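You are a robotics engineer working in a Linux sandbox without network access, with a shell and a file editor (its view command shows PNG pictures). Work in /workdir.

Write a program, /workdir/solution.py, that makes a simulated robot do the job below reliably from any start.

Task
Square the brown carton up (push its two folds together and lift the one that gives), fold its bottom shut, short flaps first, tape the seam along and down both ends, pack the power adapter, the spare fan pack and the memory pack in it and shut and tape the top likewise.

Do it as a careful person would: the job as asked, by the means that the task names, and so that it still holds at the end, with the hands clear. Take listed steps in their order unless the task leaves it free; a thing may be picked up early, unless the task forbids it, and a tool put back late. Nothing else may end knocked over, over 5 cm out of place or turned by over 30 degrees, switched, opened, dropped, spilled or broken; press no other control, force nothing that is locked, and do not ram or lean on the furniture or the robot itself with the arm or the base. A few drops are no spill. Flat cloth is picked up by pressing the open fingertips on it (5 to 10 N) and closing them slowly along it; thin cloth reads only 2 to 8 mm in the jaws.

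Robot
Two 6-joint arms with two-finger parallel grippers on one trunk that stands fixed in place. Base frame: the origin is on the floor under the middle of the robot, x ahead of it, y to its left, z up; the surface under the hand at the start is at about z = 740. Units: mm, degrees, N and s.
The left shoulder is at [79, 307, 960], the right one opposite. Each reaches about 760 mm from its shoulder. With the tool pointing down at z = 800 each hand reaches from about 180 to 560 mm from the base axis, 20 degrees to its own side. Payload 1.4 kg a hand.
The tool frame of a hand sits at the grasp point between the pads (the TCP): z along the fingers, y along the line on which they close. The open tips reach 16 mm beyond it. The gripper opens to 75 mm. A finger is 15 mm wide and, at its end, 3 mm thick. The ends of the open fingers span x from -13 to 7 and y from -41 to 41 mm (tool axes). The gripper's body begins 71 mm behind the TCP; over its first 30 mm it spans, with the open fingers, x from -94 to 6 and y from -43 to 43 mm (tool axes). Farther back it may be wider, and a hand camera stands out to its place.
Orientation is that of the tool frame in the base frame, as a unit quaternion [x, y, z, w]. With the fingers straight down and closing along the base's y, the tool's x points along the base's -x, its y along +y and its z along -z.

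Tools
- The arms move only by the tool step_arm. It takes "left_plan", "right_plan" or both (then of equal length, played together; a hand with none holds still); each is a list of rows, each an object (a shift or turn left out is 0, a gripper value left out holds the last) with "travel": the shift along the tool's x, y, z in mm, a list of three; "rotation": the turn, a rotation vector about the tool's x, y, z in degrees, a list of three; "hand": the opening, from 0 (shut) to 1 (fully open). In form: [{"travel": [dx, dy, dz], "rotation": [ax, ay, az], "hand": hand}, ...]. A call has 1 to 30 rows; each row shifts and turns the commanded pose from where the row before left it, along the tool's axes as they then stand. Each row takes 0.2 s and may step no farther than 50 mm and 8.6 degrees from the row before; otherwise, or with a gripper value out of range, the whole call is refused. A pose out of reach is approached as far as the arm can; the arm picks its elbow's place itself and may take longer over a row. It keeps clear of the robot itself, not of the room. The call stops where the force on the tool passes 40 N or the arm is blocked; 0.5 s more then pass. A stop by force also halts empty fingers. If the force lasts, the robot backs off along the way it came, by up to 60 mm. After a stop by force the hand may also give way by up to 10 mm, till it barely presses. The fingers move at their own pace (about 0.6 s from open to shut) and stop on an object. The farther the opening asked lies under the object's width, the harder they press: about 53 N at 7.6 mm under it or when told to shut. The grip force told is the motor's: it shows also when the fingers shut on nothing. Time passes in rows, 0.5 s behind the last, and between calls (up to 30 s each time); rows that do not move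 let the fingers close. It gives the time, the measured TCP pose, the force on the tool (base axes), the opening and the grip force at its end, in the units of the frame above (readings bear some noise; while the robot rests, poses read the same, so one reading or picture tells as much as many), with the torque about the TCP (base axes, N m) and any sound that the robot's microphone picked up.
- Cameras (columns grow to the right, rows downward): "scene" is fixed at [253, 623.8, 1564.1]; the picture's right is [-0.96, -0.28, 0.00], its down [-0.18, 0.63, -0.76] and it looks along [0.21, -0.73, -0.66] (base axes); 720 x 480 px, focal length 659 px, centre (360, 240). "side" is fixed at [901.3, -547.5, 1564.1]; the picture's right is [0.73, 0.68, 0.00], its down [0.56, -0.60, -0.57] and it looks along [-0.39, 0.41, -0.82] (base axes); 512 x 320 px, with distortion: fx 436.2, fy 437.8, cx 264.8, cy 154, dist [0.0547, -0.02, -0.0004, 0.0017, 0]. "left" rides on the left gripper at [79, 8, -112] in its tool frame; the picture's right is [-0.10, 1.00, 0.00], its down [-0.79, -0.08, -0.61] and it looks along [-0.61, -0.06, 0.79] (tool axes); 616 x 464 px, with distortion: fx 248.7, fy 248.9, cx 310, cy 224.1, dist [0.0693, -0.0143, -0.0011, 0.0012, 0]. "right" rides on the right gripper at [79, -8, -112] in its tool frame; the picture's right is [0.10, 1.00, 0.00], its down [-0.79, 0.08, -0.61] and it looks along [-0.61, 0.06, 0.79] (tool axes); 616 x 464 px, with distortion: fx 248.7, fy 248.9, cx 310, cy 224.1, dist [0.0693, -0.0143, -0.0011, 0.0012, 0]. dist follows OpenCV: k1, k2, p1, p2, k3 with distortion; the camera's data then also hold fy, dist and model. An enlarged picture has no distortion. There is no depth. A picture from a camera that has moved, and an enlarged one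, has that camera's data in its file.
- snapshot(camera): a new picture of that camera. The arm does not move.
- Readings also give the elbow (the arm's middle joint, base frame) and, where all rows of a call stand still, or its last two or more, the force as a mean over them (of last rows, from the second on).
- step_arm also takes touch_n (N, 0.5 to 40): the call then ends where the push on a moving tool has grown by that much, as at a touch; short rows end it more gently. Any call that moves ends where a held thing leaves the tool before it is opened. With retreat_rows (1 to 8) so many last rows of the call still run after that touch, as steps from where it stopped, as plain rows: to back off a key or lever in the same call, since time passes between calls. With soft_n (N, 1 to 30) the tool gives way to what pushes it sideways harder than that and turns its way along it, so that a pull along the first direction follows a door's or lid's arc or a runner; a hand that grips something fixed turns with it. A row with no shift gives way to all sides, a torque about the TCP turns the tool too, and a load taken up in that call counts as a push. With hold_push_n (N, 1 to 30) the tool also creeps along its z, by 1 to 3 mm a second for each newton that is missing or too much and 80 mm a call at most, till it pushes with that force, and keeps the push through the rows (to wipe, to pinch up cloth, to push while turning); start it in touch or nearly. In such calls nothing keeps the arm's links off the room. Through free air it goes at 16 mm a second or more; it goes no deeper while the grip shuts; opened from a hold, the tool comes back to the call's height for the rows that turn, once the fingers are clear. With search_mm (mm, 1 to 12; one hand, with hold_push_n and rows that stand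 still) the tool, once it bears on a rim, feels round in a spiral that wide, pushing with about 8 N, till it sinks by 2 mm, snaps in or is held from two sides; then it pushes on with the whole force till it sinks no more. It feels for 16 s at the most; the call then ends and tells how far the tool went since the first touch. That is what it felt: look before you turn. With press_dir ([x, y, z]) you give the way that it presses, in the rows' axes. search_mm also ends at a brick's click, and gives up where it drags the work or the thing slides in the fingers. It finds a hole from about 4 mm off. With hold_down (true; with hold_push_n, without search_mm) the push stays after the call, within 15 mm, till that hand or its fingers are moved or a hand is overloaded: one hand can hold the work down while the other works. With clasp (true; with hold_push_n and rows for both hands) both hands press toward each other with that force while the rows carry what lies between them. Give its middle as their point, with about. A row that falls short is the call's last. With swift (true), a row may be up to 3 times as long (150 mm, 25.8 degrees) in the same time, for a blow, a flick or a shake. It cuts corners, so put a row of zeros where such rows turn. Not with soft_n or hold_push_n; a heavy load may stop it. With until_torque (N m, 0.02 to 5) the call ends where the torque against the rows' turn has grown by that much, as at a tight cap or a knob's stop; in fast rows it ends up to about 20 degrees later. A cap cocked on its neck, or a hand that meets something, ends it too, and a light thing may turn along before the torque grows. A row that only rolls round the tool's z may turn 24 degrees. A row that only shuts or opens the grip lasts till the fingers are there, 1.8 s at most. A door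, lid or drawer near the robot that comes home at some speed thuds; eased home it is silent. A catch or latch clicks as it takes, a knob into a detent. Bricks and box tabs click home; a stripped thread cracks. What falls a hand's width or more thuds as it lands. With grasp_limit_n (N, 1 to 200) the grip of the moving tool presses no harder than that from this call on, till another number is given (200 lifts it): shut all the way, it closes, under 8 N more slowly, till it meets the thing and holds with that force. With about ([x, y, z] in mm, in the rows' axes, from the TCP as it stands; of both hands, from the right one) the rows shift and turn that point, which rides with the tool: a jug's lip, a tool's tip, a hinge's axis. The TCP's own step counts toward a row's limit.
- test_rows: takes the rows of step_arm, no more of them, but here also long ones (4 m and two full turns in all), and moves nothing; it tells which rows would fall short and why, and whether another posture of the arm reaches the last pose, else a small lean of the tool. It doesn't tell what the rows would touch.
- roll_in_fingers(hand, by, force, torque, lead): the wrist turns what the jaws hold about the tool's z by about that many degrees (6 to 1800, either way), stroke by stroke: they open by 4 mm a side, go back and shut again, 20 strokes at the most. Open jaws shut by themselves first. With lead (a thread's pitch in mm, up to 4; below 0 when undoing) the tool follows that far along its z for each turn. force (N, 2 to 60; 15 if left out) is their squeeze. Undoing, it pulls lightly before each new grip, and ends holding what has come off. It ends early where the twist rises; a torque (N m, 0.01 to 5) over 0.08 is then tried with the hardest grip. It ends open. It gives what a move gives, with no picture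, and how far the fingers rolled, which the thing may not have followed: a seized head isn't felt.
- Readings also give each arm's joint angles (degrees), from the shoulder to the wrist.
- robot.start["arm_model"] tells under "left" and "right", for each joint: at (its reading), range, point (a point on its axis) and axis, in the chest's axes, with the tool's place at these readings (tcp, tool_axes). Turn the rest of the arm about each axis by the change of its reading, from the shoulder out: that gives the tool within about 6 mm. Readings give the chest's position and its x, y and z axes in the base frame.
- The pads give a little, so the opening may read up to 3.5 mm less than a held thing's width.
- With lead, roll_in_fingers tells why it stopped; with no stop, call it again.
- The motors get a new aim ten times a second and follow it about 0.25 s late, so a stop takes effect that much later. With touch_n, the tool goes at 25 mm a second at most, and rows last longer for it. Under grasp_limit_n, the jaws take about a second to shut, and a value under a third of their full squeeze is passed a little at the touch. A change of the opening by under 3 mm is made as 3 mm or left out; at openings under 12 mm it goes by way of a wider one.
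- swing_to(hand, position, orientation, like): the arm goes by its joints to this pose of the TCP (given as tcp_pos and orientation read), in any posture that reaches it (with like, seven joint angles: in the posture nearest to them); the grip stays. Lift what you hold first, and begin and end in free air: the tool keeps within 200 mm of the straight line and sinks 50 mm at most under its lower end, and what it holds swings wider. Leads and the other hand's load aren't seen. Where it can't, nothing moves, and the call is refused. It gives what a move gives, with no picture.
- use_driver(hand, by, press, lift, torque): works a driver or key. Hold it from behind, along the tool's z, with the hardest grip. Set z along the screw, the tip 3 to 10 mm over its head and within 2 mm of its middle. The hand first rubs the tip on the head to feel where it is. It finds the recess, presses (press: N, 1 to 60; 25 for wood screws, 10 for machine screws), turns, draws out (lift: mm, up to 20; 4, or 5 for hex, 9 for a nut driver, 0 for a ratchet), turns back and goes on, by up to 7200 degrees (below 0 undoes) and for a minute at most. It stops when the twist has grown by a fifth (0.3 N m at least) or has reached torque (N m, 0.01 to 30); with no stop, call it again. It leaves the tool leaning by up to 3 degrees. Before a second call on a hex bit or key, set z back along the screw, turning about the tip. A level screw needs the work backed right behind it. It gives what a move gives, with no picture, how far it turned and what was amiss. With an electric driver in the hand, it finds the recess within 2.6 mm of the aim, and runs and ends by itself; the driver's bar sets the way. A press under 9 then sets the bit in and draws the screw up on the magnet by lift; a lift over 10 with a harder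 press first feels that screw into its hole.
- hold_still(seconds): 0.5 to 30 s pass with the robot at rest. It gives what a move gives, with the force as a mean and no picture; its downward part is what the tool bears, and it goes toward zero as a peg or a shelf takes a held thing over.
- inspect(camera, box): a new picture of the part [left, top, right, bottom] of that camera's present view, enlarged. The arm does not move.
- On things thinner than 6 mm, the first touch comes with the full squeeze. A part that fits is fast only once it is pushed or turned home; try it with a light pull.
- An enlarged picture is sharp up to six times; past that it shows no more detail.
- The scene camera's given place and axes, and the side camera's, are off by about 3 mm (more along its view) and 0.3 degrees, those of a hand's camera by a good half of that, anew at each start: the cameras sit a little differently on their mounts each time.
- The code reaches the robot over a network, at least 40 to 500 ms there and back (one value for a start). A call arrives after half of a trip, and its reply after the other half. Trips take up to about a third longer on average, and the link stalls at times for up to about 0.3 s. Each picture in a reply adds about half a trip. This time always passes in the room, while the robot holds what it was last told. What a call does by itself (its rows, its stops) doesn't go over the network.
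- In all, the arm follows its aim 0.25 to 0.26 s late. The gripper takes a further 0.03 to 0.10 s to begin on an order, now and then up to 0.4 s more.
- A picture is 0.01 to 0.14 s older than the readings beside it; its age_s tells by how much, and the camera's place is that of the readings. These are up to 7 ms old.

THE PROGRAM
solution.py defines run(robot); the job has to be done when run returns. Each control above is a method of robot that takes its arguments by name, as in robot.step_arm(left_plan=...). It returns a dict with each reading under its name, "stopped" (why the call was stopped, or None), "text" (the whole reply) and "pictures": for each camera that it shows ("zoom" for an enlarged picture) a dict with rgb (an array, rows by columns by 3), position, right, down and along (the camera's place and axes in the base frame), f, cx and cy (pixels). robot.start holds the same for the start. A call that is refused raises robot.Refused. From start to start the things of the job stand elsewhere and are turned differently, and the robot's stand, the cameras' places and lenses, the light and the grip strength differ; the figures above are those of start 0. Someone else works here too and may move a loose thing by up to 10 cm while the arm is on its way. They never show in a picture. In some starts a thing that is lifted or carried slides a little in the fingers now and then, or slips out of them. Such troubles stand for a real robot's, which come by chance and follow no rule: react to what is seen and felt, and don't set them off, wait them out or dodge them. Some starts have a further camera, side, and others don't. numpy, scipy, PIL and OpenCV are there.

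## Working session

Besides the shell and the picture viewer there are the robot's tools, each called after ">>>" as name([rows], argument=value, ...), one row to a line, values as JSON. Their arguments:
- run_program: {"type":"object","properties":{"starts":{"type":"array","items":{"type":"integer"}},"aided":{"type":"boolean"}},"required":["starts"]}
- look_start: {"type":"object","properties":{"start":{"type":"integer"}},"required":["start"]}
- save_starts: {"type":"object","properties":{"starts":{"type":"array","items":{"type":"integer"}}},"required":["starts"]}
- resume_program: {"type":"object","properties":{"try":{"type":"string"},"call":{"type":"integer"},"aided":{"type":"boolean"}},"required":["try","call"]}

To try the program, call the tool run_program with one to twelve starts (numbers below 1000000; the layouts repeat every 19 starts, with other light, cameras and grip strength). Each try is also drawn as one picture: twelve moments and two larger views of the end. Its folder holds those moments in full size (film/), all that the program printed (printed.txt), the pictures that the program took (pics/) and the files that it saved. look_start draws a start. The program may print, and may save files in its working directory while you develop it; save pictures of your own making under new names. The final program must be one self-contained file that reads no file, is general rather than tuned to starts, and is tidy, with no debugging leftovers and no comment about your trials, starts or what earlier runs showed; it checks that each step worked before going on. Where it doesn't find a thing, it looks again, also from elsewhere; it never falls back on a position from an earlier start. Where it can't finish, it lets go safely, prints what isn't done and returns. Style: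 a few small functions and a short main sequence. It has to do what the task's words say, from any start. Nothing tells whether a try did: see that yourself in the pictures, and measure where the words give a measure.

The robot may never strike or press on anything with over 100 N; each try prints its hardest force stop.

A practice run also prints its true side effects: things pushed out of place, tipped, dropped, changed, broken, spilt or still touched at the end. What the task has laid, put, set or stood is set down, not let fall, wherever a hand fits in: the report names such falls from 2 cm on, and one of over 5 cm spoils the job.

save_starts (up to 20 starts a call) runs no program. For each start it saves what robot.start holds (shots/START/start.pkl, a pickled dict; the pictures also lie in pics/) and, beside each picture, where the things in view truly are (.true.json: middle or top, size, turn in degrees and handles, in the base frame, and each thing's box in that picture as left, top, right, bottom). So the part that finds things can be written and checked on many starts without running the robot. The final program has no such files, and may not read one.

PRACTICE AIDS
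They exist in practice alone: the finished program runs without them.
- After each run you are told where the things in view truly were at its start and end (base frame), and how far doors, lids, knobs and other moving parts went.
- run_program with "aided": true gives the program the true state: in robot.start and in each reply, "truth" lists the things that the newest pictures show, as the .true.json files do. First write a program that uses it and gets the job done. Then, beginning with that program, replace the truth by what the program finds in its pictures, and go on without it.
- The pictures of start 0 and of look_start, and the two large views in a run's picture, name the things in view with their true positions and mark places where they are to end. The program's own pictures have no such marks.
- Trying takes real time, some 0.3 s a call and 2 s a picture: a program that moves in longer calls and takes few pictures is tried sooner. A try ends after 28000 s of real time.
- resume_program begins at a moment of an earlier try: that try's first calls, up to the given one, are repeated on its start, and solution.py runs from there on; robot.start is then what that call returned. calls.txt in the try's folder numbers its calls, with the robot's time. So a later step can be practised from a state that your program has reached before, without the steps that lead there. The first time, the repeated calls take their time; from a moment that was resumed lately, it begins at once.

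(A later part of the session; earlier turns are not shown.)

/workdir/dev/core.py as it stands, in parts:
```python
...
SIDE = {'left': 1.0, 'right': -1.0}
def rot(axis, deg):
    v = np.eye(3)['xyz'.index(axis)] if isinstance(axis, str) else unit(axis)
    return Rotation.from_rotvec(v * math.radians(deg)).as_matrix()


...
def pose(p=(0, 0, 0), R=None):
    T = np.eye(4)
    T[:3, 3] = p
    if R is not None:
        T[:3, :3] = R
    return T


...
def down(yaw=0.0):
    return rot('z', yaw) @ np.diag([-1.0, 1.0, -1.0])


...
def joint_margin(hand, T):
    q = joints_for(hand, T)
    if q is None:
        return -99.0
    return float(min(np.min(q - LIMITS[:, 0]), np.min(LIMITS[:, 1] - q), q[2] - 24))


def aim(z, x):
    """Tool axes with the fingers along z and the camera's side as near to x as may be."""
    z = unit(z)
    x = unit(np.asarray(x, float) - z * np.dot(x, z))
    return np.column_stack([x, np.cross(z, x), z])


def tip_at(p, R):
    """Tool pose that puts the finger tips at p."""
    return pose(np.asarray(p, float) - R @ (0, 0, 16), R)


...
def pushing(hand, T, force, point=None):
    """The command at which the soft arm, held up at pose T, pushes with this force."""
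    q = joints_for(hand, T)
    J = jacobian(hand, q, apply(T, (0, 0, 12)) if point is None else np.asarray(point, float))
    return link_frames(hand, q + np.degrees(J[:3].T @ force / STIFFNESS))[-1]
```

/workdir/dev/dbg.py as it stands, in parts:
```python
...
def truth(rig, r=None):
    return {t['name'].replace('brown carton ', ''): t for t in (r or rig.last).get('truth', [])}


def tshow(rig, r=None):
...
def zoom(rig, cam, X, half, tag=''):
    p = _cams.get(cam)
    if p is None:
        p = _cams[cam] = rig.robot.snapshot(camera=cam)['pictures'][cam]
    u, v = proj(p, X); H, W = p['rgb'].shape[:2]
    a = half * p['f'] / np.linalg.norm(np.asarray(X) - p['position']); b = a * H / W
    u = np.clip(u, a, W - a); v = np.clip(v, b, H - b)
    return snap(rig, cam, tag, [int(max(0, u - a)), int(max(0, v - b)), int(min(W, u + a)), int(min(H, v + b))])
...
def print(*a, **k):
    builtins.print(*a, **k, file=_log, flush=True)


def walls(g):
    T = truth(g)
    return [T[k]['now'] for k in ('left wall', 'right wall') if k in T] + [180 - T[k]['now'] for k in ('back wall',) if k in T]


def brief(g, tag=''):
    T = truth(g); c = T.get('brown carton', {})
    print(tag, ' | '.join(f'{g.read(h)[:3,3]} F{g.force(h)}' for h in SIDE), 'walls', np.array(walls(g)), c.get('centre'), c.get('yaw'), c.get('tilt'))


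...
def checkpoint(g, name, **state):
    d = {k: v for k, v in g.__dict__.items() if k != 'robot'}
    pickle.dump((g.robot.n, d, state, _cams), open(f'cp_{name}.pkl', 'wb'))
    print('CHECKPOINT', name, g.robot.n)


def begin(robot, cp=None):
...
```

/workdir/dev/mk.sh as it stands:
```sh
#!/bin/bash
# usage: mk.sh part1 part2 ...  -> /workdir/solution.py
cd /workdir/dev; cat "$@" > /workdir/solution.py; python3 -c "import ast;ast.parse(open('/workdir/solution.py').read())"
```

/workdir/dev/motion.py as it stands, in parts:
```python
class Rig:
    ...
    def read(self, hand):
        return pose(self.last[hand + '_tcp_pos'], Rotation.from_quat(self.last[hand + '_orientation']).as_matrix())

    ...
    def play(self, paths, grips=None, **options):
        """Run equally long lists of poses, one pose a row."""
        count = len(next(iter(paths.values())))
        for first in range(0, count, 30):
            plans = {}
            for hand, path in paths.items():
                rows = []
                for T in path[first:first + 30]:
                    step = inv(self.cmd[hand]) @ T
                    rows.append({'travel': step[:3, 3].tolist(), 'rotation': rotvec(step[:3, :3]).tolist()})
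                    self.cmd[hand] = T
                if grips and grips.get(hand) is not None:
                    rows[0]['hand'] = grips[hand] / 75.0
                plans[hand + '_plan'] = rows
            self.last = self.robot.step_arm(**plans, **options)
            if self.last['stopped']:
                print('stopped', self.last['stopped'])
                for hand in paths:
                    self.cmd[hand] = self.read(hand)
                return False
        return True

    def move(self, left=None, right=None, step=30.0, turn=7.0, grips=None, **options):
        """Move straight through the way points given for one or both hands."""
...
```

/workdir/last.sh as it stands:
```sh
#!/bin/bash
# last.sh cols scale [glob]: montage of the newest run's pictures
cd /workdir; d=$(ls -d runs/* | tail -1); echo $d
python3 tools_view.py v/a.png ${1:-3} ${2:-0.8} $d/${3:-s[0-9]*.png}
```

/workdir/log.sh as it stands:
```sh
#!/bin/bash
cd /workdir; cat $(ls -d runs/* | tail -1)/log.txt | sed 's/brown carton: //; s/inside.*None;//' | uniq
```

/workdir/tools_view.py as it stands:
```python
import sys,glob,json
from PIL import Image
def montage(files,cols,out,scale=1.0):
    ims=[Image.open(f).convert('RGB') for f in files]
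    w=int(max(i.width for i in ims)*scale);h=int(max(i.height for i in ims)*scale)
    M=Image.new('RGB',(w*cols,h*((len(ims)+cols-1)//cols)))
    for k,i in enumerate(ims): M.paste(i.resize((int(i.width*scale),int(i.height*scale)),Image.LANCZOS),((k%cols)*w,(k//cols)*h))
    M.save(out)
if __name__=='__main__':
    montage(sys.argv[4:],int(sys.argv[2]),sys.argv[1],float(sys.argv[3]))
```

>>> run_program(starts=[4], aided=true)

```text
start 4: the program ran to its end; ended at 41 s after 23 calls; force stops 0; side effects: pk board is still touched; picture: runs/011_start4/film.png
truly, at the start (base frame, mm): brown carton middle [430.0, -105.0, 750.0], turned -90.0 degrees; power adapter middle [544.0, 69.0, 763.0], turned -1.0 degrees; brown carton inside top [390.0, -105.0, 826.0], turned -90.0 degrees; spare fan pack middle [401.0, 140.0, 761.0], turned 161.0 degrees; memory pack middle [487.0, 242.0, 758.0], turned -82.0 degrees; brown carton front bottom flap middle [346.0, -105.0, 750.0], turned to 0.0 degrees (shut 90.0, open 0.0); brown carton left bottom flap middle [350.0, -70.0, 756.0], turned to 0.0 degrees (shut 90.0, open 0.0); brown carton back bottom flap middle [346.0, -255.0, 759.0], turned to 0.0 degrees (shut 90.0, open 0.0); brown carton right bottom flap middle [350.0, -290.0, 752.0], turned to -0.0 degrees (shut 90.0, open 0.0); brown carton left wall middle [430.0, -70.0, 756.0], turned to 2.0 degrees (shut 90.0, open 0.0); brown carton back wall middle [430.0, -255.0, 759.0], turned to 178.0 degrees (shut 90.0, open 0.0); grey work board middle [460.0, -180.0, 744.0], turned -90.0 degrees; brown carton right wall middle [430.0, -290.0, 752.0], turned to 2.0 degrees (shut 90.0, open 0.0); brown carton left top flap middle [510.0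, -70.0, 756.0], turned to 0.0 degrees (shut 90.0, open 0.0); brown carton front top flap middle [514.0, -105.0, 750.0], turned to 0.0 degrees (shut 90.0, open 0.0); brown carton back top flap middle [514.0, -255.0, 759.0], turned to 0.0 degrees (shut 90.0, open 0.0)
truly, at the end (base frame, mm): brown carton middle [429.0, -98.0, 750.0], turned -90.0 degrees; power adapter middle [544.0, 69.0, 763.0], turned -1.0 degrees; brown carton inside top [389.0, -98.0, 826.0], turned -90.0 degrees; spare fan pack middle [401.0, 140.0, 761.0], turned 161.0 degrees; memory pack middle [487.0, 242.0, 758.0], turned -82.0 degrees; brown carton left wall middle [429.0, -52.0, 791.0], turned to 29.9 degrees (shut 90.0, open 0.0); brown carton right wall middle [429.0, -274.0, 788.0], turned to 29.9 degrees (shut 90.0, open 0.0); brown carton left bottom flap middle [349.0, -52.0, 791.0], turned to 0.0 degrees (shut 90.0, open 0.0); brown carton left top flap middle [509.0, -52.0, 791.0], turned to 0.0 degrees (shut 90.0, open 0.0); brown carton right bottom flap middle [349.0, -274.0, 787.0], turned to -0.0 degrees (shut 90.0, open 0.0); brown carton right top flap middle [508.0, -274.0, 787.0], turned to -0.0 degrees (shut 90.0, open 0.0); brown carton back wall middle [429.0, -228.0, 828.0], turned to 150.1 degrees (shut 90.0, open 0.0); brown carton front bottom flap middle [345.0, -98.0, 750.0], turned to 0.0 degrees (shut 90.0, open 0.0); brown carton back bottom flap middle [345.0, -228.0, 828.0], turned to 0.0 degrees (shut 90.0, open 0.0); brown carton front top flap middle [513.0, -98.0, 750.0], turned to 0.1 degrees (shut 90.0, open 0.0); brown carton back top flap middle [512.0, -228.0, 828.0], turned to 0.0 degrees (shut 90.0, open 0.0)
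truly, parts that move: brown carton front bottom flap turns from 90 (shut) to 0 (open) degrees: 0 at the start, 0 to 0 on the way, 0 at the end; brown carton left bottom flap turns from 90 (shut) to 0 (open) degrees: 0 at the start, 0 to 0 on the way, 0 at the end; brown carton back bottom flap turns from 90 (shut) to 0 (open) degrees: 0 at the start, 0 to 0 on the way, 0 at the end; brown carton right bottom flap turns from 90 (shut) to 0 (open) degrees: -0 at the start, -0 to -0 on the way, -0 at the end; brown carton left wall turns from 90 (shut) to 0 (open) degrees: 2 at the start, 2 to 87.4 on the way, 29.9 at the end; brown carton back wall turns from 90 (shut) to 0 (open) degrees: 178 at the start, 92.6 to 178 on the way, 150.1 at the end; brown carton right wall turns from 90 (shut) to 0 (open) degrees: 2 at the start, 2 to 87.4 on the way, 29.9 at the end; brown carton left top flap turns from 90 (shut) to 0 (open) degrees: 0 at the start, 0 to 0 on the way, 0 at the end
```

```bash
cd /workdir; ./last.sh 4 1; ./log.sh
```

```text
runs/011_start4
 [419.8  30.7 767.1] F[0.3 0.9 0.7] | [ 427.  -380.8  763.5] F[0.3 0.  3.6] walls [2. 2. 2.] [430.0, -105.0, 750.0] -90.0 0
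 [419.4  16.5 767.2] F[-1.6  0.8  0.7] | [ 425.5 -380.5  764.3] F[-0.2  0.  -1.3] walls [2. 2. 2.] [430.0, -105.0, 750.0] -90.0 0
touch [418.9  16.4 764.8] F[1.1 0.5 8.5] | [ 424.5 -363.7  764.4] F[-1.2 -3.   1.6] walls [2. 2. 2.] [430.0, -102.0, 750.0] -90.0 0
(6, 0) [418.6  15.9 765.3] F[ 0.4  4.5 10.2] | [ 424.4 -362.7  764.7] F[ 0.4 -6.8  0.8] walls [2. 2. 2.] [430.0, -102.0, 750.0] -90.0 0
(10, 0) [418.6  15.1 766.2] F[ 0.8  6.5 10. ] | [ 424.3 -360.8  764.3] F[ 1.1 -9.7  0.4] walls [2. 2. 2.] [430.0, -102.0, 750.0] -90.0 0
(10, 8) [418.5  15.3 766. ] F[0.9 6.7 9.9] | [ 423.2 -360.8  766.7] F[ 0.2 -9.  -0.8] walls [2. 2. 2.] [429.0, -101.0, 751.0] -90.0 0
(14, 10) [418.2  15.4 766.5] F[ 0.1 10.6 11.3] | [ 424.2 -358.3  770.9] F[  0.1 -12.6  -0.8] walls [2. 2. 2.] [430.0, -100.0, 752.0] -90.0 1
(18, 12) [417.8  16.4 766.8] F[-1.3 13.2 11.8] | [ 424.  -355.   772.8] F[  0.  -16.2  -0.7] walls [5.2 5.2 5.2] [429.0, -99.0, 750.0] -90.0 0
12 [418.6  18.5 766.7] F[-0.2  6.5  7. ] | [ 424.8 -356.3  787.7] F[ 2.1 -7.  -0.4] walls [7.5 7.5 7.5] [430.0, -98.0, 752.0] -90.0 1
20 [418.7  19.3 766.6] F[0.1 4.  6.6] | [ 422.5 -355.1  807.2] F[-0.1 -4.8 -0.9] walls [6.8 6.8 6.8] [429.0, -98.0, 759.0] -90.0 5
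30 [418.7  19.7 766.1] F[-0.4  2.6  6.5] | [ 423.5 -350.8  831.9] F[-1.  -4.5  0. ] walls [6.8 6.8 6.8] [429.0, -97.0, 766.0] -90.0 9
45 [418.8  20.1 765.8] F[-0.4  2.4  6.6] | [ 425.5 -341.   865.8] F[-0.4 -7.2  1.2] walls [6.8 6.8 6.8] [430.0, -95.0, 776.0] -90.0 14
60 [419.1  20.5 766.1] F[-1.   3.   5.9] | [ 425.6 -325.8  894.3] F[ 0.4 -8.8  2.6] walls [17.1 17.1 17.1] [430.0, -94.0, 777.0] -90.0 15
75 [419.3  20.7 765.9] F[-0.2  1.   5.8] | [ 424.6 -261.2  904.7] F[-3.9 -2.7  0. ] walls [70.4 70.4 70.4] [429.0, -98.0, 751.0] -90.0 1
90 [419.3  20.7 765.9] F[0.1 1.6 4.4] | [ 422.9 -220.4  912. ] F[-0.4 -1.5  3.6] walls [87.4 87.4 87.4] [429.0, -99.0, 751.0] -90.0 1
CHECKPOINT up 16
     [429.0, -99.0, 751.0] y-90.0 t1;  babo=0 bato=0 bawa=93 frbo=0 frto=0 lebo=0 leto=0 lewa=87 ribo=-0 rito=-0 riwa=87
75 [419.3  20.7 765.9] F[-0.6  2.8  6.3] | [ 423.4 -265.3  901. ] F[ 1.4 -1.   0. ] walls [70.1 70.1 70.1] [429.0, -98.0, 751.0] -90.0 0
60 [419.3  20.7 765.9] F[-0.4  1.8  6.5] | [ 423.9 -300.3  888.3] F[ 1.3 -0.6  0.7] walls [53. 53. 53.] [429.0, -98.0, 750.0] -90.0 0
45 [419.3  20.6 765.9] F[0.6 1.6 6.2] | [ 424.  -330.3  868.1] F[-0.1  0.   0.2] walls [29.9 29.9 29.9] [429.0, -98.0, 750.0] -90.0 0
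30 [419.3  20.7 765.9] F[-0.2  1.7  6. ] | [ 425.  -354.4  836.1] F[0.7 0.8 0.9] walls [29.9 29.9 29.9] [429.0, -98.0, 750.0] -90.0 0
 [419.3  20.6 765.9] F[-0.6  1.7  5.9] | [ 424.6 -354.3  835.9] F[0.7 0.5 0.2] walls [29.9 29.9 29.9] [429.0, -98.0, 750.0] -90.0 0
     [429.0, -98.0, 750.0] y-90.0 t0;  babo=0 bato=0 bawa=150 frbo=0 frto=0 lebo=0 leto=0 lewa=30 ribo=-0 rito=-0 riwa=30
```

View /workdir/v/a.png

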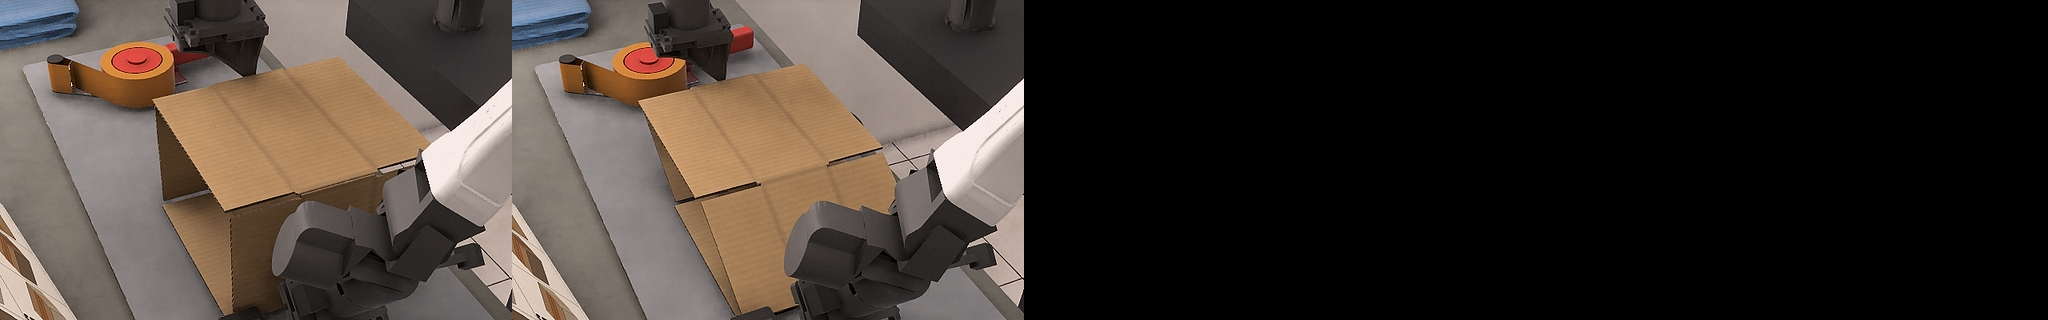

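```bash
cd /workdir/dev; cat > e6.py <<'E'

def run(robot):
    g, s = begin(robot, ('011', 'up')); A, B, c = s['A'], s['B'], s['c']
    H = np.array([424, -99 - 110, 751.5])
    def arc(a, r, tilt):
        R = rot('x', -tilt) @ down()
        corner = H + r * np.array([0, -math.cos(math.radians(a)), math.sin(math.radians(a))]) + (0, -2, 6)
        return pose(corner - R @ (0, 6, 3), R)
    g.move(right=arc(100, 148, 20), step=10); brief(g, 100)
    g.move(right=arc(110, 142, 30), step=10); brief(g, 110)
    g.move(left=[pose((0, 0, 5)) @ A, pose((-40, 120, 70)) @ A, pose((-100, 220, 150)) @ A], step=20); brief(g, 'left off')
    for top in (125, 140, 155):
        for a in range(110, top + 1, 15):
            g.move(right=arc(a, 140, 30), step=10); brief(g, a)
        g.move(right=[arc(a, 150, 30) for a in range(top, 99, -15)] + [arc(85, 175, 30)], step=10); brief(g, 'released')
        g.last = robot.hold_still(seconds=5); brief(g)
        tshow(g, zoom(g, 'side', c + (0, -75, 50), 320))
        checkpoint(g, f'set{top}', c=c)
        a = walls(g)[0]
        if a > 85: break
        g.move(right=[arc(a - 10, 175, 30), arc(a - 10, 150, 30), arc(a, 140, 30), arc(95, 140, 30)], step=10); brief(g, 'again')
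E
./mk.sh core.py motion.py dbg.py e6.py
```

```text
(no output)
```

>>> resume_program(try="011_start4", call=16, aided=true)

```text
start 4: the program ran to its end; ended at 39 s after 8 calls; force stops 0; side effects: parcel right is still touched; picture: runs/012_start4/film.png
truly, at the start (base frame, mm): brown carton middle [430.0, -105.0, 750.0], turned -90.0 degrees; power adapter middle [544.0, 69.0, 763.0], turned -1.0 degrees; brown carton inside top [390.0, -105.0, 826.0], turned -90.0 degrees; spare fan pack middle [401.0, 140.0, 761.0], turned 161.0 degrees; memory pack middle [487.0, 242.0, 758.0], turned -82.0 degrees; brown carton front bottom flap middle [346.0, -105.0, 750.0], turned to 0.0 degrees (shut 90.0, open 0.0); brown carton left bottom flap middle [350.0, -70.0, 756.0], turned to 0.0 degrees (shut 90.0, open 0.0); brown carton back bottom flap middle [346.0, -255.0, 759.0], turned to 0.0 degrees (shut 90.0, open 0.0); brown carton right bottom flap middle [350.0, -290.0, 752.0], turned to -0.0 degrees (shut 90.0, open 0.0); brown carton left wall middle [430.0, -70.0, 756.0], turned to 2.0 degrees (shut 90.0, open 0.0); brown carton back wall middle [430.0, -255.0, 759.0], turned to 178.0 degrees (shut 90.0, open 0.0); grey work board middle [460.0, -180.0, 744.0], turned -90.0 degrees; brown carton right wall middle [430.0, -290.0, 752.0], turned to 2.0 degrees (shut 90.0, open 0.0); brown carton left top flap middle [510.0, -70.0, 756.0], turned to 0.0 degrees (shut 90.0, open 0.0); brown carton front top flap middle [514.0, -105.0, 750.0], turned to 0.0 degrees (shut 90.0, open 0.0); brown carton back top flap middle [514.0, -255.0, 759.0], turned to 0.0 degrees (shut 90.0, open 0.0)
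truly, at the end (base frame, mm): brown carton middle [428.0, -99.0, 750.0], turned -92.0 degrees; power adapter middle [544.0, 70.0, 763.0], turned -1.0 degrees; brown carton inside top [388.0, -98.0, 826.0], turned -92.0 degrees; spare fan pack middle [401.0, 140.0, 761.0], turned 161.0 degrees; memory pack middle [487.0, 242.0, 758.0], turned -82.0 degrees; brown carton right wall middle [425.0, -188.0, 824.0], turned to 107.8 degrees (shut 90.0, open 0.0); brown carton right bottom flap middle [345.0, -185.0, 823.0], turned to -0.0 degrees (shut 90.0, open 0.0); brown carton right top flap middle [505.0, -190.0, 823.0], turned to -0.0 degrees (shut 90.0, open 0.0); brown carton back wall middle [429.0, -53.0, 896.0], turned to 72.2 degrees (shut 90.0, open 0.0); brown carton back bottom flap middle [345.0, -51.0, 896.0], turned to 0.0 degrees (shut 90.0, open 0.0); brown carton back top flap middle [513.0, -56.0, 896.0], turned to 0.0 degrees (shut 90.0, open 0.0); grey work board middle [460.0, -180.0, 744.0], turned -90.0 degrees; brown carton front bottom flap middle [344.0, -97.0, 750.0], turned to 0.0 degrees (shut 90.0, open 0.0); brown carton front top flap middle [512.0, -101.0, 750.0], turned to 0.1 degrees (shut 90.0, open 0.0); brown carton left wall middle [432.0, 36.0, 823.0], turned to 107.8 degrees (shut 90.0, open 0.0); brown carton left bottom flap middle [352.0, 38.0, 823.0], turned to 0.0 degrees (shut 90.0, open 0.0)
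truly, parts that move: brown carton front bottom flap turns from 90 (shut) to 0 (open) degrees: 0 at the start, 0 to 0 on the way, 0 at the end; brown carton left bottom flap turns from 90 (shut) to 0 (open) degrees: 0 at the start, 0 to 0 on the way, 0 at the end; brown carton back bottom flap turns from 90 (shut) to 0 (open) degrees: 0 at the start, 0 to 0 on the way, 0 at the end; brown carton right bottom flap turns from 90 (shut) to 0 (open) degrees: -0 at the start, -0 to -0 on the way, -0 at the end; brown carton left wall turns from 90 (shut) to 0 (open) degrees: 2 at the start, 2 to 107.8 on the way, 107.8 at the end; brown carton back wall turns from 90 (shut) to 0 (open) degrees: 178 at the start, 72.2 to 178 on the way, 72.2 at the end; brown carton right wall turns from 90 (shut) to 0 (open) degrees: 2 at the start, 2 to 107.8 on the way, 107.8 at the end; brown carton left top flap turns from 90 (shut) to 0 (open) degrees: 0 at the start, 0 to 3.3 on the way, 3.3 at the end
```

```bash
cd /workdir; ./last.sh 3 1; ./log.sh
```

```text
runs/012_start4
100 [419.2  20.5 765.8] F[-0.4  1.   6.2] | [ 422.7 -199.4  914.2] F[-2.6 -2.6  1. ] walls [94.3 94.3 94.3] [429.0, -99.0, 751.0] -90.0 1
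110 [419.2  20.5 765.8] F[-0.1  1.6  6.5] | [ 421.9 -177.9  912.1] F[-3.7 -2.8  3.5] walls [101.6 101.6 101.6] [429.0, -99.0, 751.0] -90.0 1
left off [319.  237.3 914.7] F[-1.  -0.7 -0.5] | [ 421.9 -177.5  912. ] F[-1.2 -0.9  5.2] walls [101.1 101.1 101.1] [429.0, -99.0, 750.0] -90.0 0
110 [319.1 237.3 914.6] F[-1.1 -0.4  0.2] | [ 422.  -177.6  910.6] F[-3.1 -3.8  3.7] walls [101.6 101.6 101.6] [429.0, -99.0, 750.0] -91.0 0
125 [319.1 237.3 914.6] F[ 0.4 -0.8 -1. ] | [ 420.9 -168.1  902.6] F[ 1.2 -0.6  3.6] walls [107.1 107.1 107.1] [428.0, -99.0, 750.0] -92.0 0
released [319.2 237.3 914.7] F[ 0.2 -1.  -1.6] | [ 420.9 -166.9  901.8] F[0.6 0.1 3.7] walls [107.6 107.6 107.6] [428.0, -99.0, 750.0] -92.0 0
 [319.4 237.4 914.9] F[-0.3 -0.4 -0.8] | [ 420.7 -166.8  901.6] F[ 0.7 -0.1  4.1] walls [107.7 107.7 107.7] [428.0, -99.0, 750.0] -92.0 0
     [428.0, -99.0, 750.0] y-92.0 t0;  babo=0 bato=0 bawa=72 frbo=0 frto=0 lebo=0 lewa=108 ribo=-0 rito=-0 riwa=108
CHECKPOINT set125 23
```

```bash
cd /workdir/dev; cat >> core.py <<'E'


def leaned(hand, point, R, offset=(0, 0, 16), margin=10.0):
    """Pose with the tool's point `offset` at `point`, leaned outward as little as the reach asks."""
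    out = np.asarray(point, float) - (60, 300 * SIDE[hand], 0)
    axis = np.cross(out, (0, 0, 1))
    options = [pose(point - rot(axis, a) @ R @ offset, rot(axis, a) @ R) for a in range(0, 80, 2)]
    return next((T for T in options if joint_margin(hand, T) >= margin), max(options, key=lambda T: joint_margin(hand, T)))
E
python3 - <<'E'
import re
s=open('motion.py').read()
s=s.replace("""            if self.last['stopped']:""","""            if 'out of reach' in self.last['text'] or 'short by' in self.last['text']:
                print([line for line in self.last['text'].split('\\n') if 'short by' in line or 'out of reach' in line])
            if self.last['stopped']:""")
open('motion.py','w').write(s)
E
cat > e5.py <<'E'

def run(robot):
    g, _ = begin(robot)
    c = np.array(truth(g)['brown carton']['centre'])
    RL = aim((0.2, -0.65, -1), (-1, 0, 0))
    L = lambda dy, z: tip_at((c[0] - 5, c[1] + 112 + dy, z), RL)
    RR = aim((0.15, 0.0, -1), (-1, 0, 0))
    Rr = lambda dy, z: tip_at((c[0] - 5, c[1] - 265 + dy, z), RR)
    g.move(L(15, 830), Rr(-10, 830), grips={'left': 0, 'right': 0})
    g.move(L(15, 745), Rr(-10, 742), step=15); brief(g)
    g.move(L(-3, 748), Rr(-10, 750), step=15); brief(g)
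    A = g.read('left')
    g.move(pushing('left', A, (0, -2, -10)), Rr(20, 750), step=8); brief(g, 'touch')
    B = g.read('right')
    for F, dz in ((8, 0), (12, 8), (16, 12), (20, 16), (24, 20)):
        g.move(pushing('left', A, (0, -F * 0.7, -10)), pushing('right', pose((0, 0, dz)) @ B, (0, F, 0)), step=10); brief(g, (F, dz))
        if max(walls(g)) > 4 or abs(g.read('right')[1, 3] - B[1, 3]) > 25: break
    arc = lambda a, r=150: pose((0, 150 - r * math.cos(math.radians(a)), r * math.sin(math.radians(a)) - 5)) @ B
    for a, F in ((12, 15), (20, 10), (30, 6), (45, 3), (60, 2), (75, 2), (90, 2), (105, 2)):
        g.move(pushing('left', A, (0, -F * 0.7, -6)), pushing('right', arc(a), (0, F, 0)), step=10); brief(g, a)
    g.move(right=pushing('right', arc(110), (0, 2, -4)), step=10); brief(g, 110)
    checkpoint(g, 'up', A=A, B=B, c=c)
    g.move(left=[pose((0, 0, 5)) @ A, pose((-40, 120, 70)) @ A, pose((-100, 220, 150)) @ A], step=20); brief(g, 'left off')
    for top in (125, 140, 155):
        for a in range(110, top + 1, 15):
            g.move(right=pushing('right', arc(a), (0, 1, -4)), step=10); brief(g, a)
        g.move(right=[arc(a, 150) for a in range(top, 99, -15)] + [arc(80, 190)], step=10); brief(g, 'released')
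        g.last = robot.hold_still(seconds=5); g.robot.n += 1; brief(g)
        checkpoint(g, f'set{top}', c=c)
        a = walls(g)[0]
        if a > 85: break
        g.move(right=[arc(a - 15, 190), arc(a - 15, 150), pushing('right', arc(a), (0, 1, -4)), pushing('right', arc(95), (0, 1, -4))], step=10); brief(g, 'again')
    tshow(g, zoom(g, 'side', c + (0, -75, 50), 320))
E
./mk.sh core.py motion.py dbg.py e5.py
```

```text
(no output)
```

>>> run_program(starts=[15], aided=true)

```text
start 15: the program ran to its end; ended at 85 s after 37 calls; force stops 0; side effects: none; picture: runs/013_start15/film.png
truly, at the start (base frame, mm): brown carton middle [375.0, -129.0, 750.0], turned -90.0 degrees; power adapter middle [526.0, 106.0, 763.0], turned -71.0 degrees; brown carton inside top [335.0, -129.0, 826.0], turned -90.0 degrees; spare fan pack middle [302.0, 67.0, 761.0], turned -155.0 degrees; memory pack middle [420.0, 240.0, 757.0], turned -104.0 degrees; brown carton back wall middle [375.0, -279.0, 759.0], turned to 178.0 degrees (shut 90.0, open 0.0); grey work board middle [405.0, -204.0, 744.0], turned -90.0 degrees; brown carton back bottom flap middle [292.0, -279.0, 759.0], turned to 0.0 degrees (shut 90.0, open 0.0); brown carton right wall middle [375.0, -314.0, 752.0], turned to 2.0 degrees (shut 90.0, open 0.0); brown carton back top flap middle [459.0, -278.0, 759.0], turned to 0.0 degrees (shut 90.0, open 0.0); brown carton right bottom flap middle [296.0, -314.0, 752.0], turned to -0.0 degrees (shut 90.0, open 0.0); brown carton left wall middle [375.0, -94.0, 756.0], turned to 2.0 degrees (shut 90.0, open 0.0); brown carton front bottom flap middle [291.0, -129.0, 750.0], turned to 0.0 degrees (shut 90.0, open 0.0); brown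 carton right top flap middle [455.0, -313.0, 752.0], turned to -0.0 degrees (shut 90.0, open 0.0); brown carton front top flap middle [459.0, -128.0, 750.0], turned to 0.0 degrees (shut 90.0, open 0.0); brown carton left bottom flap middle [295.0, -94.0, 756.0], turned to 0.0 degrees (shut 90.0, open 0.0)
truly, at the end (base frame, mm): brown carton middle [367.0, -96.0, 750.0], turned -87.0 degrees; power adapter middle [526.0, 106.0, 763.0], turned -71.0 degrees; brown carton inside top [328.0, -98.0, 826.0], turned -87.0 degrees; spare fan pack middle [300.0, 85.0, 761.0], turned -158.0 degrees; memory pack middle [420.0, 240.0, 757.0], turned -104.0 degrees; brown carton right wall middle [373.0, -208.0, 827.0], turned to 89.4 degrees (shut 90.0, open 0.0); brown carton right bottom flap middle [293.0, -212.0, 826.0], turned to -0.0 degrees (shut 90.0, open 0.0); brown carton right top flap middle [453.0, -204.0, 826.0], turned to -0.0 degrees (shut 90.0, open 0.0); brown carton back wall middle [367.0, -97.0, 903.0], turned to 90.6 degrees (shut 90.0, open 0.0); brown carton back bottom flap middle [284.0, -102.0, 903.0], turned to -0.0 degrees (shut 90.0, open 0.0); brown carton back top flap middle [451.0, -93.0, 903.0], turned to 0.0 degrees (shut 90.0, open 0.0); grey work board middle [405.0, -204.0, 744.0], turned -90.0 degrees; brown carton left bottom flap middle [282.0, 10.0, 827.0], turned to 1.4 degrees (shut 90.0, open 0.0); brown carton left wall middle [362.0, 15.0, 827.0], turned to 89.4 degrees (shut 90.0, open 0.0); brown carton front bottom flap middle [284.0, -100.0, 750.0], turned to 0.4 degrees (shut 90.0, open 0.0); brown carton left top flap middle [442.0, 18.0, 827.0], turned to 1.1 degrees (shut 90.0, open 0.0)
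truly, parts that move: brown carton back wall turns from 90 (shut) to 0 (open) degrees: 178 at the start, 45 to 178 on the way, 90.6 at the end; brown carton back bottom flap turns from 90 (shut) to 0 (open) degrees: 0 at the start, 0 to 0 on the way, -0 at the end; brown carton right wall turns from 90 (shut) to 0 (open) degrees: 2 at the start, 2 to 135 on the way, 89.4 at the end; brown carton back top flap turns from 90 (shut) to 0 (open) degrees: 0 at the start, 0 to 0 on the way, 0 at the end; brown carton right bottom flap turns from 90 (shut) to 0 (open) degrees: -0 at the start, -0 to -0 on the way, -0 at the end; brown carton left wall turns from 90 (shut) to 0 (open) degrees: 2 at the start, 2 to 135 on the way, 89.4 at the end; brown carton front bottom flap turns from 90 (shut) to 0 (open) degrees: 0 at the start, 0 to 0.4 on the way, 0.4 at the end; brown carton right top flap turns from 90 (shut) to 0 (open) degrees: -0 at the start, -0 to -0 on the way, -0 at the end
```

```bash
cd /workdir; ./last.sh 3 1; ./log.sh
```

```text
runs/013_start15
 [369.8   5.2 763.3] F[-0.9  0.2  1.1] | [ 367.7 -404.6  763.1] F[ 0.1 -0.8  8.1] walls [2. 2. 2.] [375.0, -129.0, 750.0] -90.0 0
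 [369.4  -8.2 762.8] F[-0.5  0.6  0.1] | [ 366.6 -403.   763.9] F[ 0.7 -0.2 -1.5] walls [2. 2. 2.] [375.0, -130.0, 750.0] -90.0 0
touch [369.4  -6.8 761. ] F[-0.5  1.8 11. ] | [ 368.8 -391.3  766.4] F[-0.2 -5.4 -1.2] walls [2. 2. 2.] [375.0, -130.0, 750.0] -89.0 0
(8, 0) [368.6  -7.3 762.1] F[1.6 5.7 8.7] | [ 367.3 -389.1  766.1] F[-1.2 -7.   0.3] walls [2. 2. 2.] [375.0, -129.0, 750.0] -89.0 0
(12, 8) [368.7  -7.5 762.4] F[-1.3  8.4 10.2] | [ 366.1 -386.9  772.7] F[ -0.8 -11.4  -1. ] walls [2. 2. 2.] [375.0, -128.0, 752.0] -89.0 1
(16, 12) [368.5  -8.3 762.6] F[-0.6 13.3 12.3] | [ 365.7 -385.5  777.1] F[  0.3 -14.7  -0.5] walls [2. 2. 2.] [375.0, -128.0, 754.0] -90.0 2
(20, 16) [371.8  -4.9 763.3] F[ 0.4 15.4 11.3] | [ 364.1 -379.5  780.7] F[  1.7 -18.3  -0.8] walls [2.1 2.1 2.1] [377.0, -123.0, 755.0] -90.0 3
(24, 20) [372.2  -5.1 763.7] F[ 0.  18.8 11.7] | [ 362.7 -376.4  786.7] F[ -0.1 -21.4   2.1] walls [10.7 10.7 10.7] [377.0, -123.0, 750.0] -91.0 0
12 [373.5  -3.6 763.6] F[-0.1 12.4  6.9] | [ 361.7 -378.3  789.4] F[  0.2 -13.1   0.8] walls [11.7 11.7 11.7] [378.0, -123.0, 750.0] -91.0 0
20 [373.6  -3.2 762.8] F[1.1 8.6 8. ] | [ 362.6 -373.8  810.1] F[-3.6 -9.7  1.2] walls [19.8 19.8 19.8] [378.0, -123.0, 750.0] -91.0 0
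30 [373.8  -2.6 762.7] F[0.7 7.1 9. ] | [ 364.8 -368.   833. ] F[-1.1 -5.  -0.8] walls [24.8 24.8 24.8] [378.0, -123.0, 753.0] -91.0 2
45 [374.2  -1.9 762.1] F[0.6 3.8 7.4] | [ 367.6 -355.9  866.4] F[-0.4 -5.  -0.2] walls [29.6 29.6 29.6] [379.0, -123.0, 760.0] -90.0 5
60 [374.2  -1.6 762. ] F[0.3 3.6 6.8] | [ 367.6 -322.4  889.3] F[ 0.5 -2.7  0.4] walls [53.5 53.5 53.5] [379.0, -124.0, 753.0] -90.0 1
75 [374.2  -1.7 762. ] F[0.6 3.5 7.3] | [ 367.2 -282.3  905.3] F[-0.4 -2.2  0.6] walls [73.3 73.3 73.3] [379.0, -125.0, 750.0] -90.0 0
90 [374.2  -1.7 762. ] F[0.7 2.9 6.6] | [ 367.7 -238.8  912.9] F[-2.6 -2.3 -0.4] walls [90.8 90.8 90.8] [379.0, -125.0, 751.0] -90.0 1
105 [374.2  -1.7 762. ] F[0.4 3.5 6.7] | [ 366.4 -208.8  906.5] F[-0.9 -4.7  0.6] walls [110.1 110.1 110.1] [378.0, -142.0, 754.0] -91.0 2
110 [374.2  -1.6 762. ] F[0.7 2.  6.1] | [ 363.9 -199.2  899.4] F[-0.1 -3.1  2.3] walls [119.7 119.7 119.7] [376.0, -153.0, 756.0] -92.0 3
CHECKPOINT up 18
left off [266.3 210.1 909.6] F[-0.3 -0.1 -1. ] | [ 364.8 -189.2  899. ] F[-0.2 -2.2  0.8] walls [114.4 114.4 114.4] [369.0, -134.0, 750.0] -87.0 0
110 [266.  211.3 909.7] F[-0.4 -0.4 -0.8] | [ 365.1 -189.3  897.3] F[ 0.1 -1.5  0.3] walls [114.6 114.6 114.6] [370.0, -133.0, 750.0] -87.0 0
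125 [266.1 211.3 909.7] F[ 0.8  0.8 -0.7] | [ 363.  -155.4  878.3] F[-2.7 -1.2  0.5] walls [129.2 129.2 129.2] [369.0, -130.0, 750.0] -88.0 0
released [266.3 211.4 909.9] F[ 0.8 -0.4 -1.1] | [ 368.4 -273.9  945.3] F[-0.5  0.3 -0.1] walls [70.7 70.7 70.7] [369.0, -129.0, 750.0] -88.0 0
 [266.5 211.4 910.1] F[ 0.  -0.3  0.3] | [ 368.6 -274.   945.4] F[0.  0.3 0.3] walls [70.7 70.7 70.7] [369.0, -129.0, 750.0] -88.0 0
CHECKPOINT set125 23
again [266.6 211.5 910.1] F[0.3 0.9 0.1] | [ 364.2 -225.8  904.1] F[-0.2 -1.5 -0.1] walls [96.8 96.8 96.8] [370.0, -128.0, 752.0] -87.0 1
110 [266.6 211.5 910.2] F[-0.4 -0.6 -0.4] | [ 363.8 -188.6  896.4] F[-2.1 -1.4 -1.3] walls [108.2 108.2 108.2] [371.0, -116.0, 750.0] -87.0 0
125 [266.6 211.5 910.2] F[ 0.4 -1.   0.1] | [ 363.2 -155.8  879.4] F[-1.7 -2.1  0. ] walls [124.1 124.1 124.1] [371.0, -116.0, 750.0] -87.0 0
140 [266.7 211.5 910.3] F[-0.3 -1.1 -0.5] | [ 365.8 -137.   860.3] F[ 2.1 -3.   4.5] walls [135. 135. 135.] [371.0, -114.0, 750.0] -87.0 0
released [266.8 211.5 910.4] F[ 1.1 -0.6 -0.1] | [ 368.9 -273.1  945.3] F[ 0.5  0.8 -0.4] walls [82. 82. 82.] [371.0, -114.0, 750.0] -87.0 0
 [266.9 211.5 910.5] F[ 0.2 -0.2  0.3] | [ 369.1 -273.2  945.4] F[-0.3  0.1 -0.5] walls [82. 82. 82.] [371.0, -114.0, 750.0] -87.0 0
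CHECKPOINT set140 29
again [267.  211.5 910.6] F[0.5 0.  0.4] | [ 365.  -226.4  904.2] F[-1.7 -0.9 -1.3] walls [92. 92. 92.] [371.0, -114.0, 750.0] -87.0 0
110 [267.  211.6 910.6] F[ 0.1  0.1 -0.5] | [ 363.6 -189.7  895.7] F[-0.7 -0.8  0.1] walls [107.1 107.1 107.1] [371.0, -114.0, 750.0] -87.0 0
125 [267.2 211.5 910.9] F[-0.2 -0.1 -0.3] | [ 363.9 -155.3  877.5] F[-0.8 -1.4 -0.1] walls [124. 124. 124.] [371.0, -114.0, 750.0] -87.0 0
140 [267.2 211.5 910.9] F[ 0.5 -0.6 -0.3] | [ 365.4 -136.9  858.8] F[-1.7 -4.5  2.4] walls [135. 135. 135.] [371.0, -113.0, 750.0] -87.0 0
155 [267.2 211.5 910.9] F[ 0.6 -0.1  0.2] | [ 367.9 -143.9  846.6] F[-0.7 -8.6 14.3] walls [135. 135. 135.] [371.0, -113.0, 750.0] -87.0 0
released [267.3 211.5 911. ] F[-0.2 -0.2  0.3] | [ 368.6 -272.1  944.7] F[-1.3 -0.3 -1.1] walls [89.4 89.4 89.4] [367.0, -96.0, 750.0] -87.0 0
 [267.4 211.5 911.1] F[-0.1 -1.5 -0.2] | [ 368.8 -272.2  945. ] F[-0.3 -0.2 -0.7] walls [89.4 89.4 89.4] [367.0, -96.0, 750.0] -87.0 0
CHECKPOINT set155 36
     [367.0, -96.0, 750.0] y-87.0 t0;  babo=-0 bato=0 bawa=91 frbo=0 lebo=1 leto=1 lewa=89 ribo=-0 rito=-0 riwa=89
```

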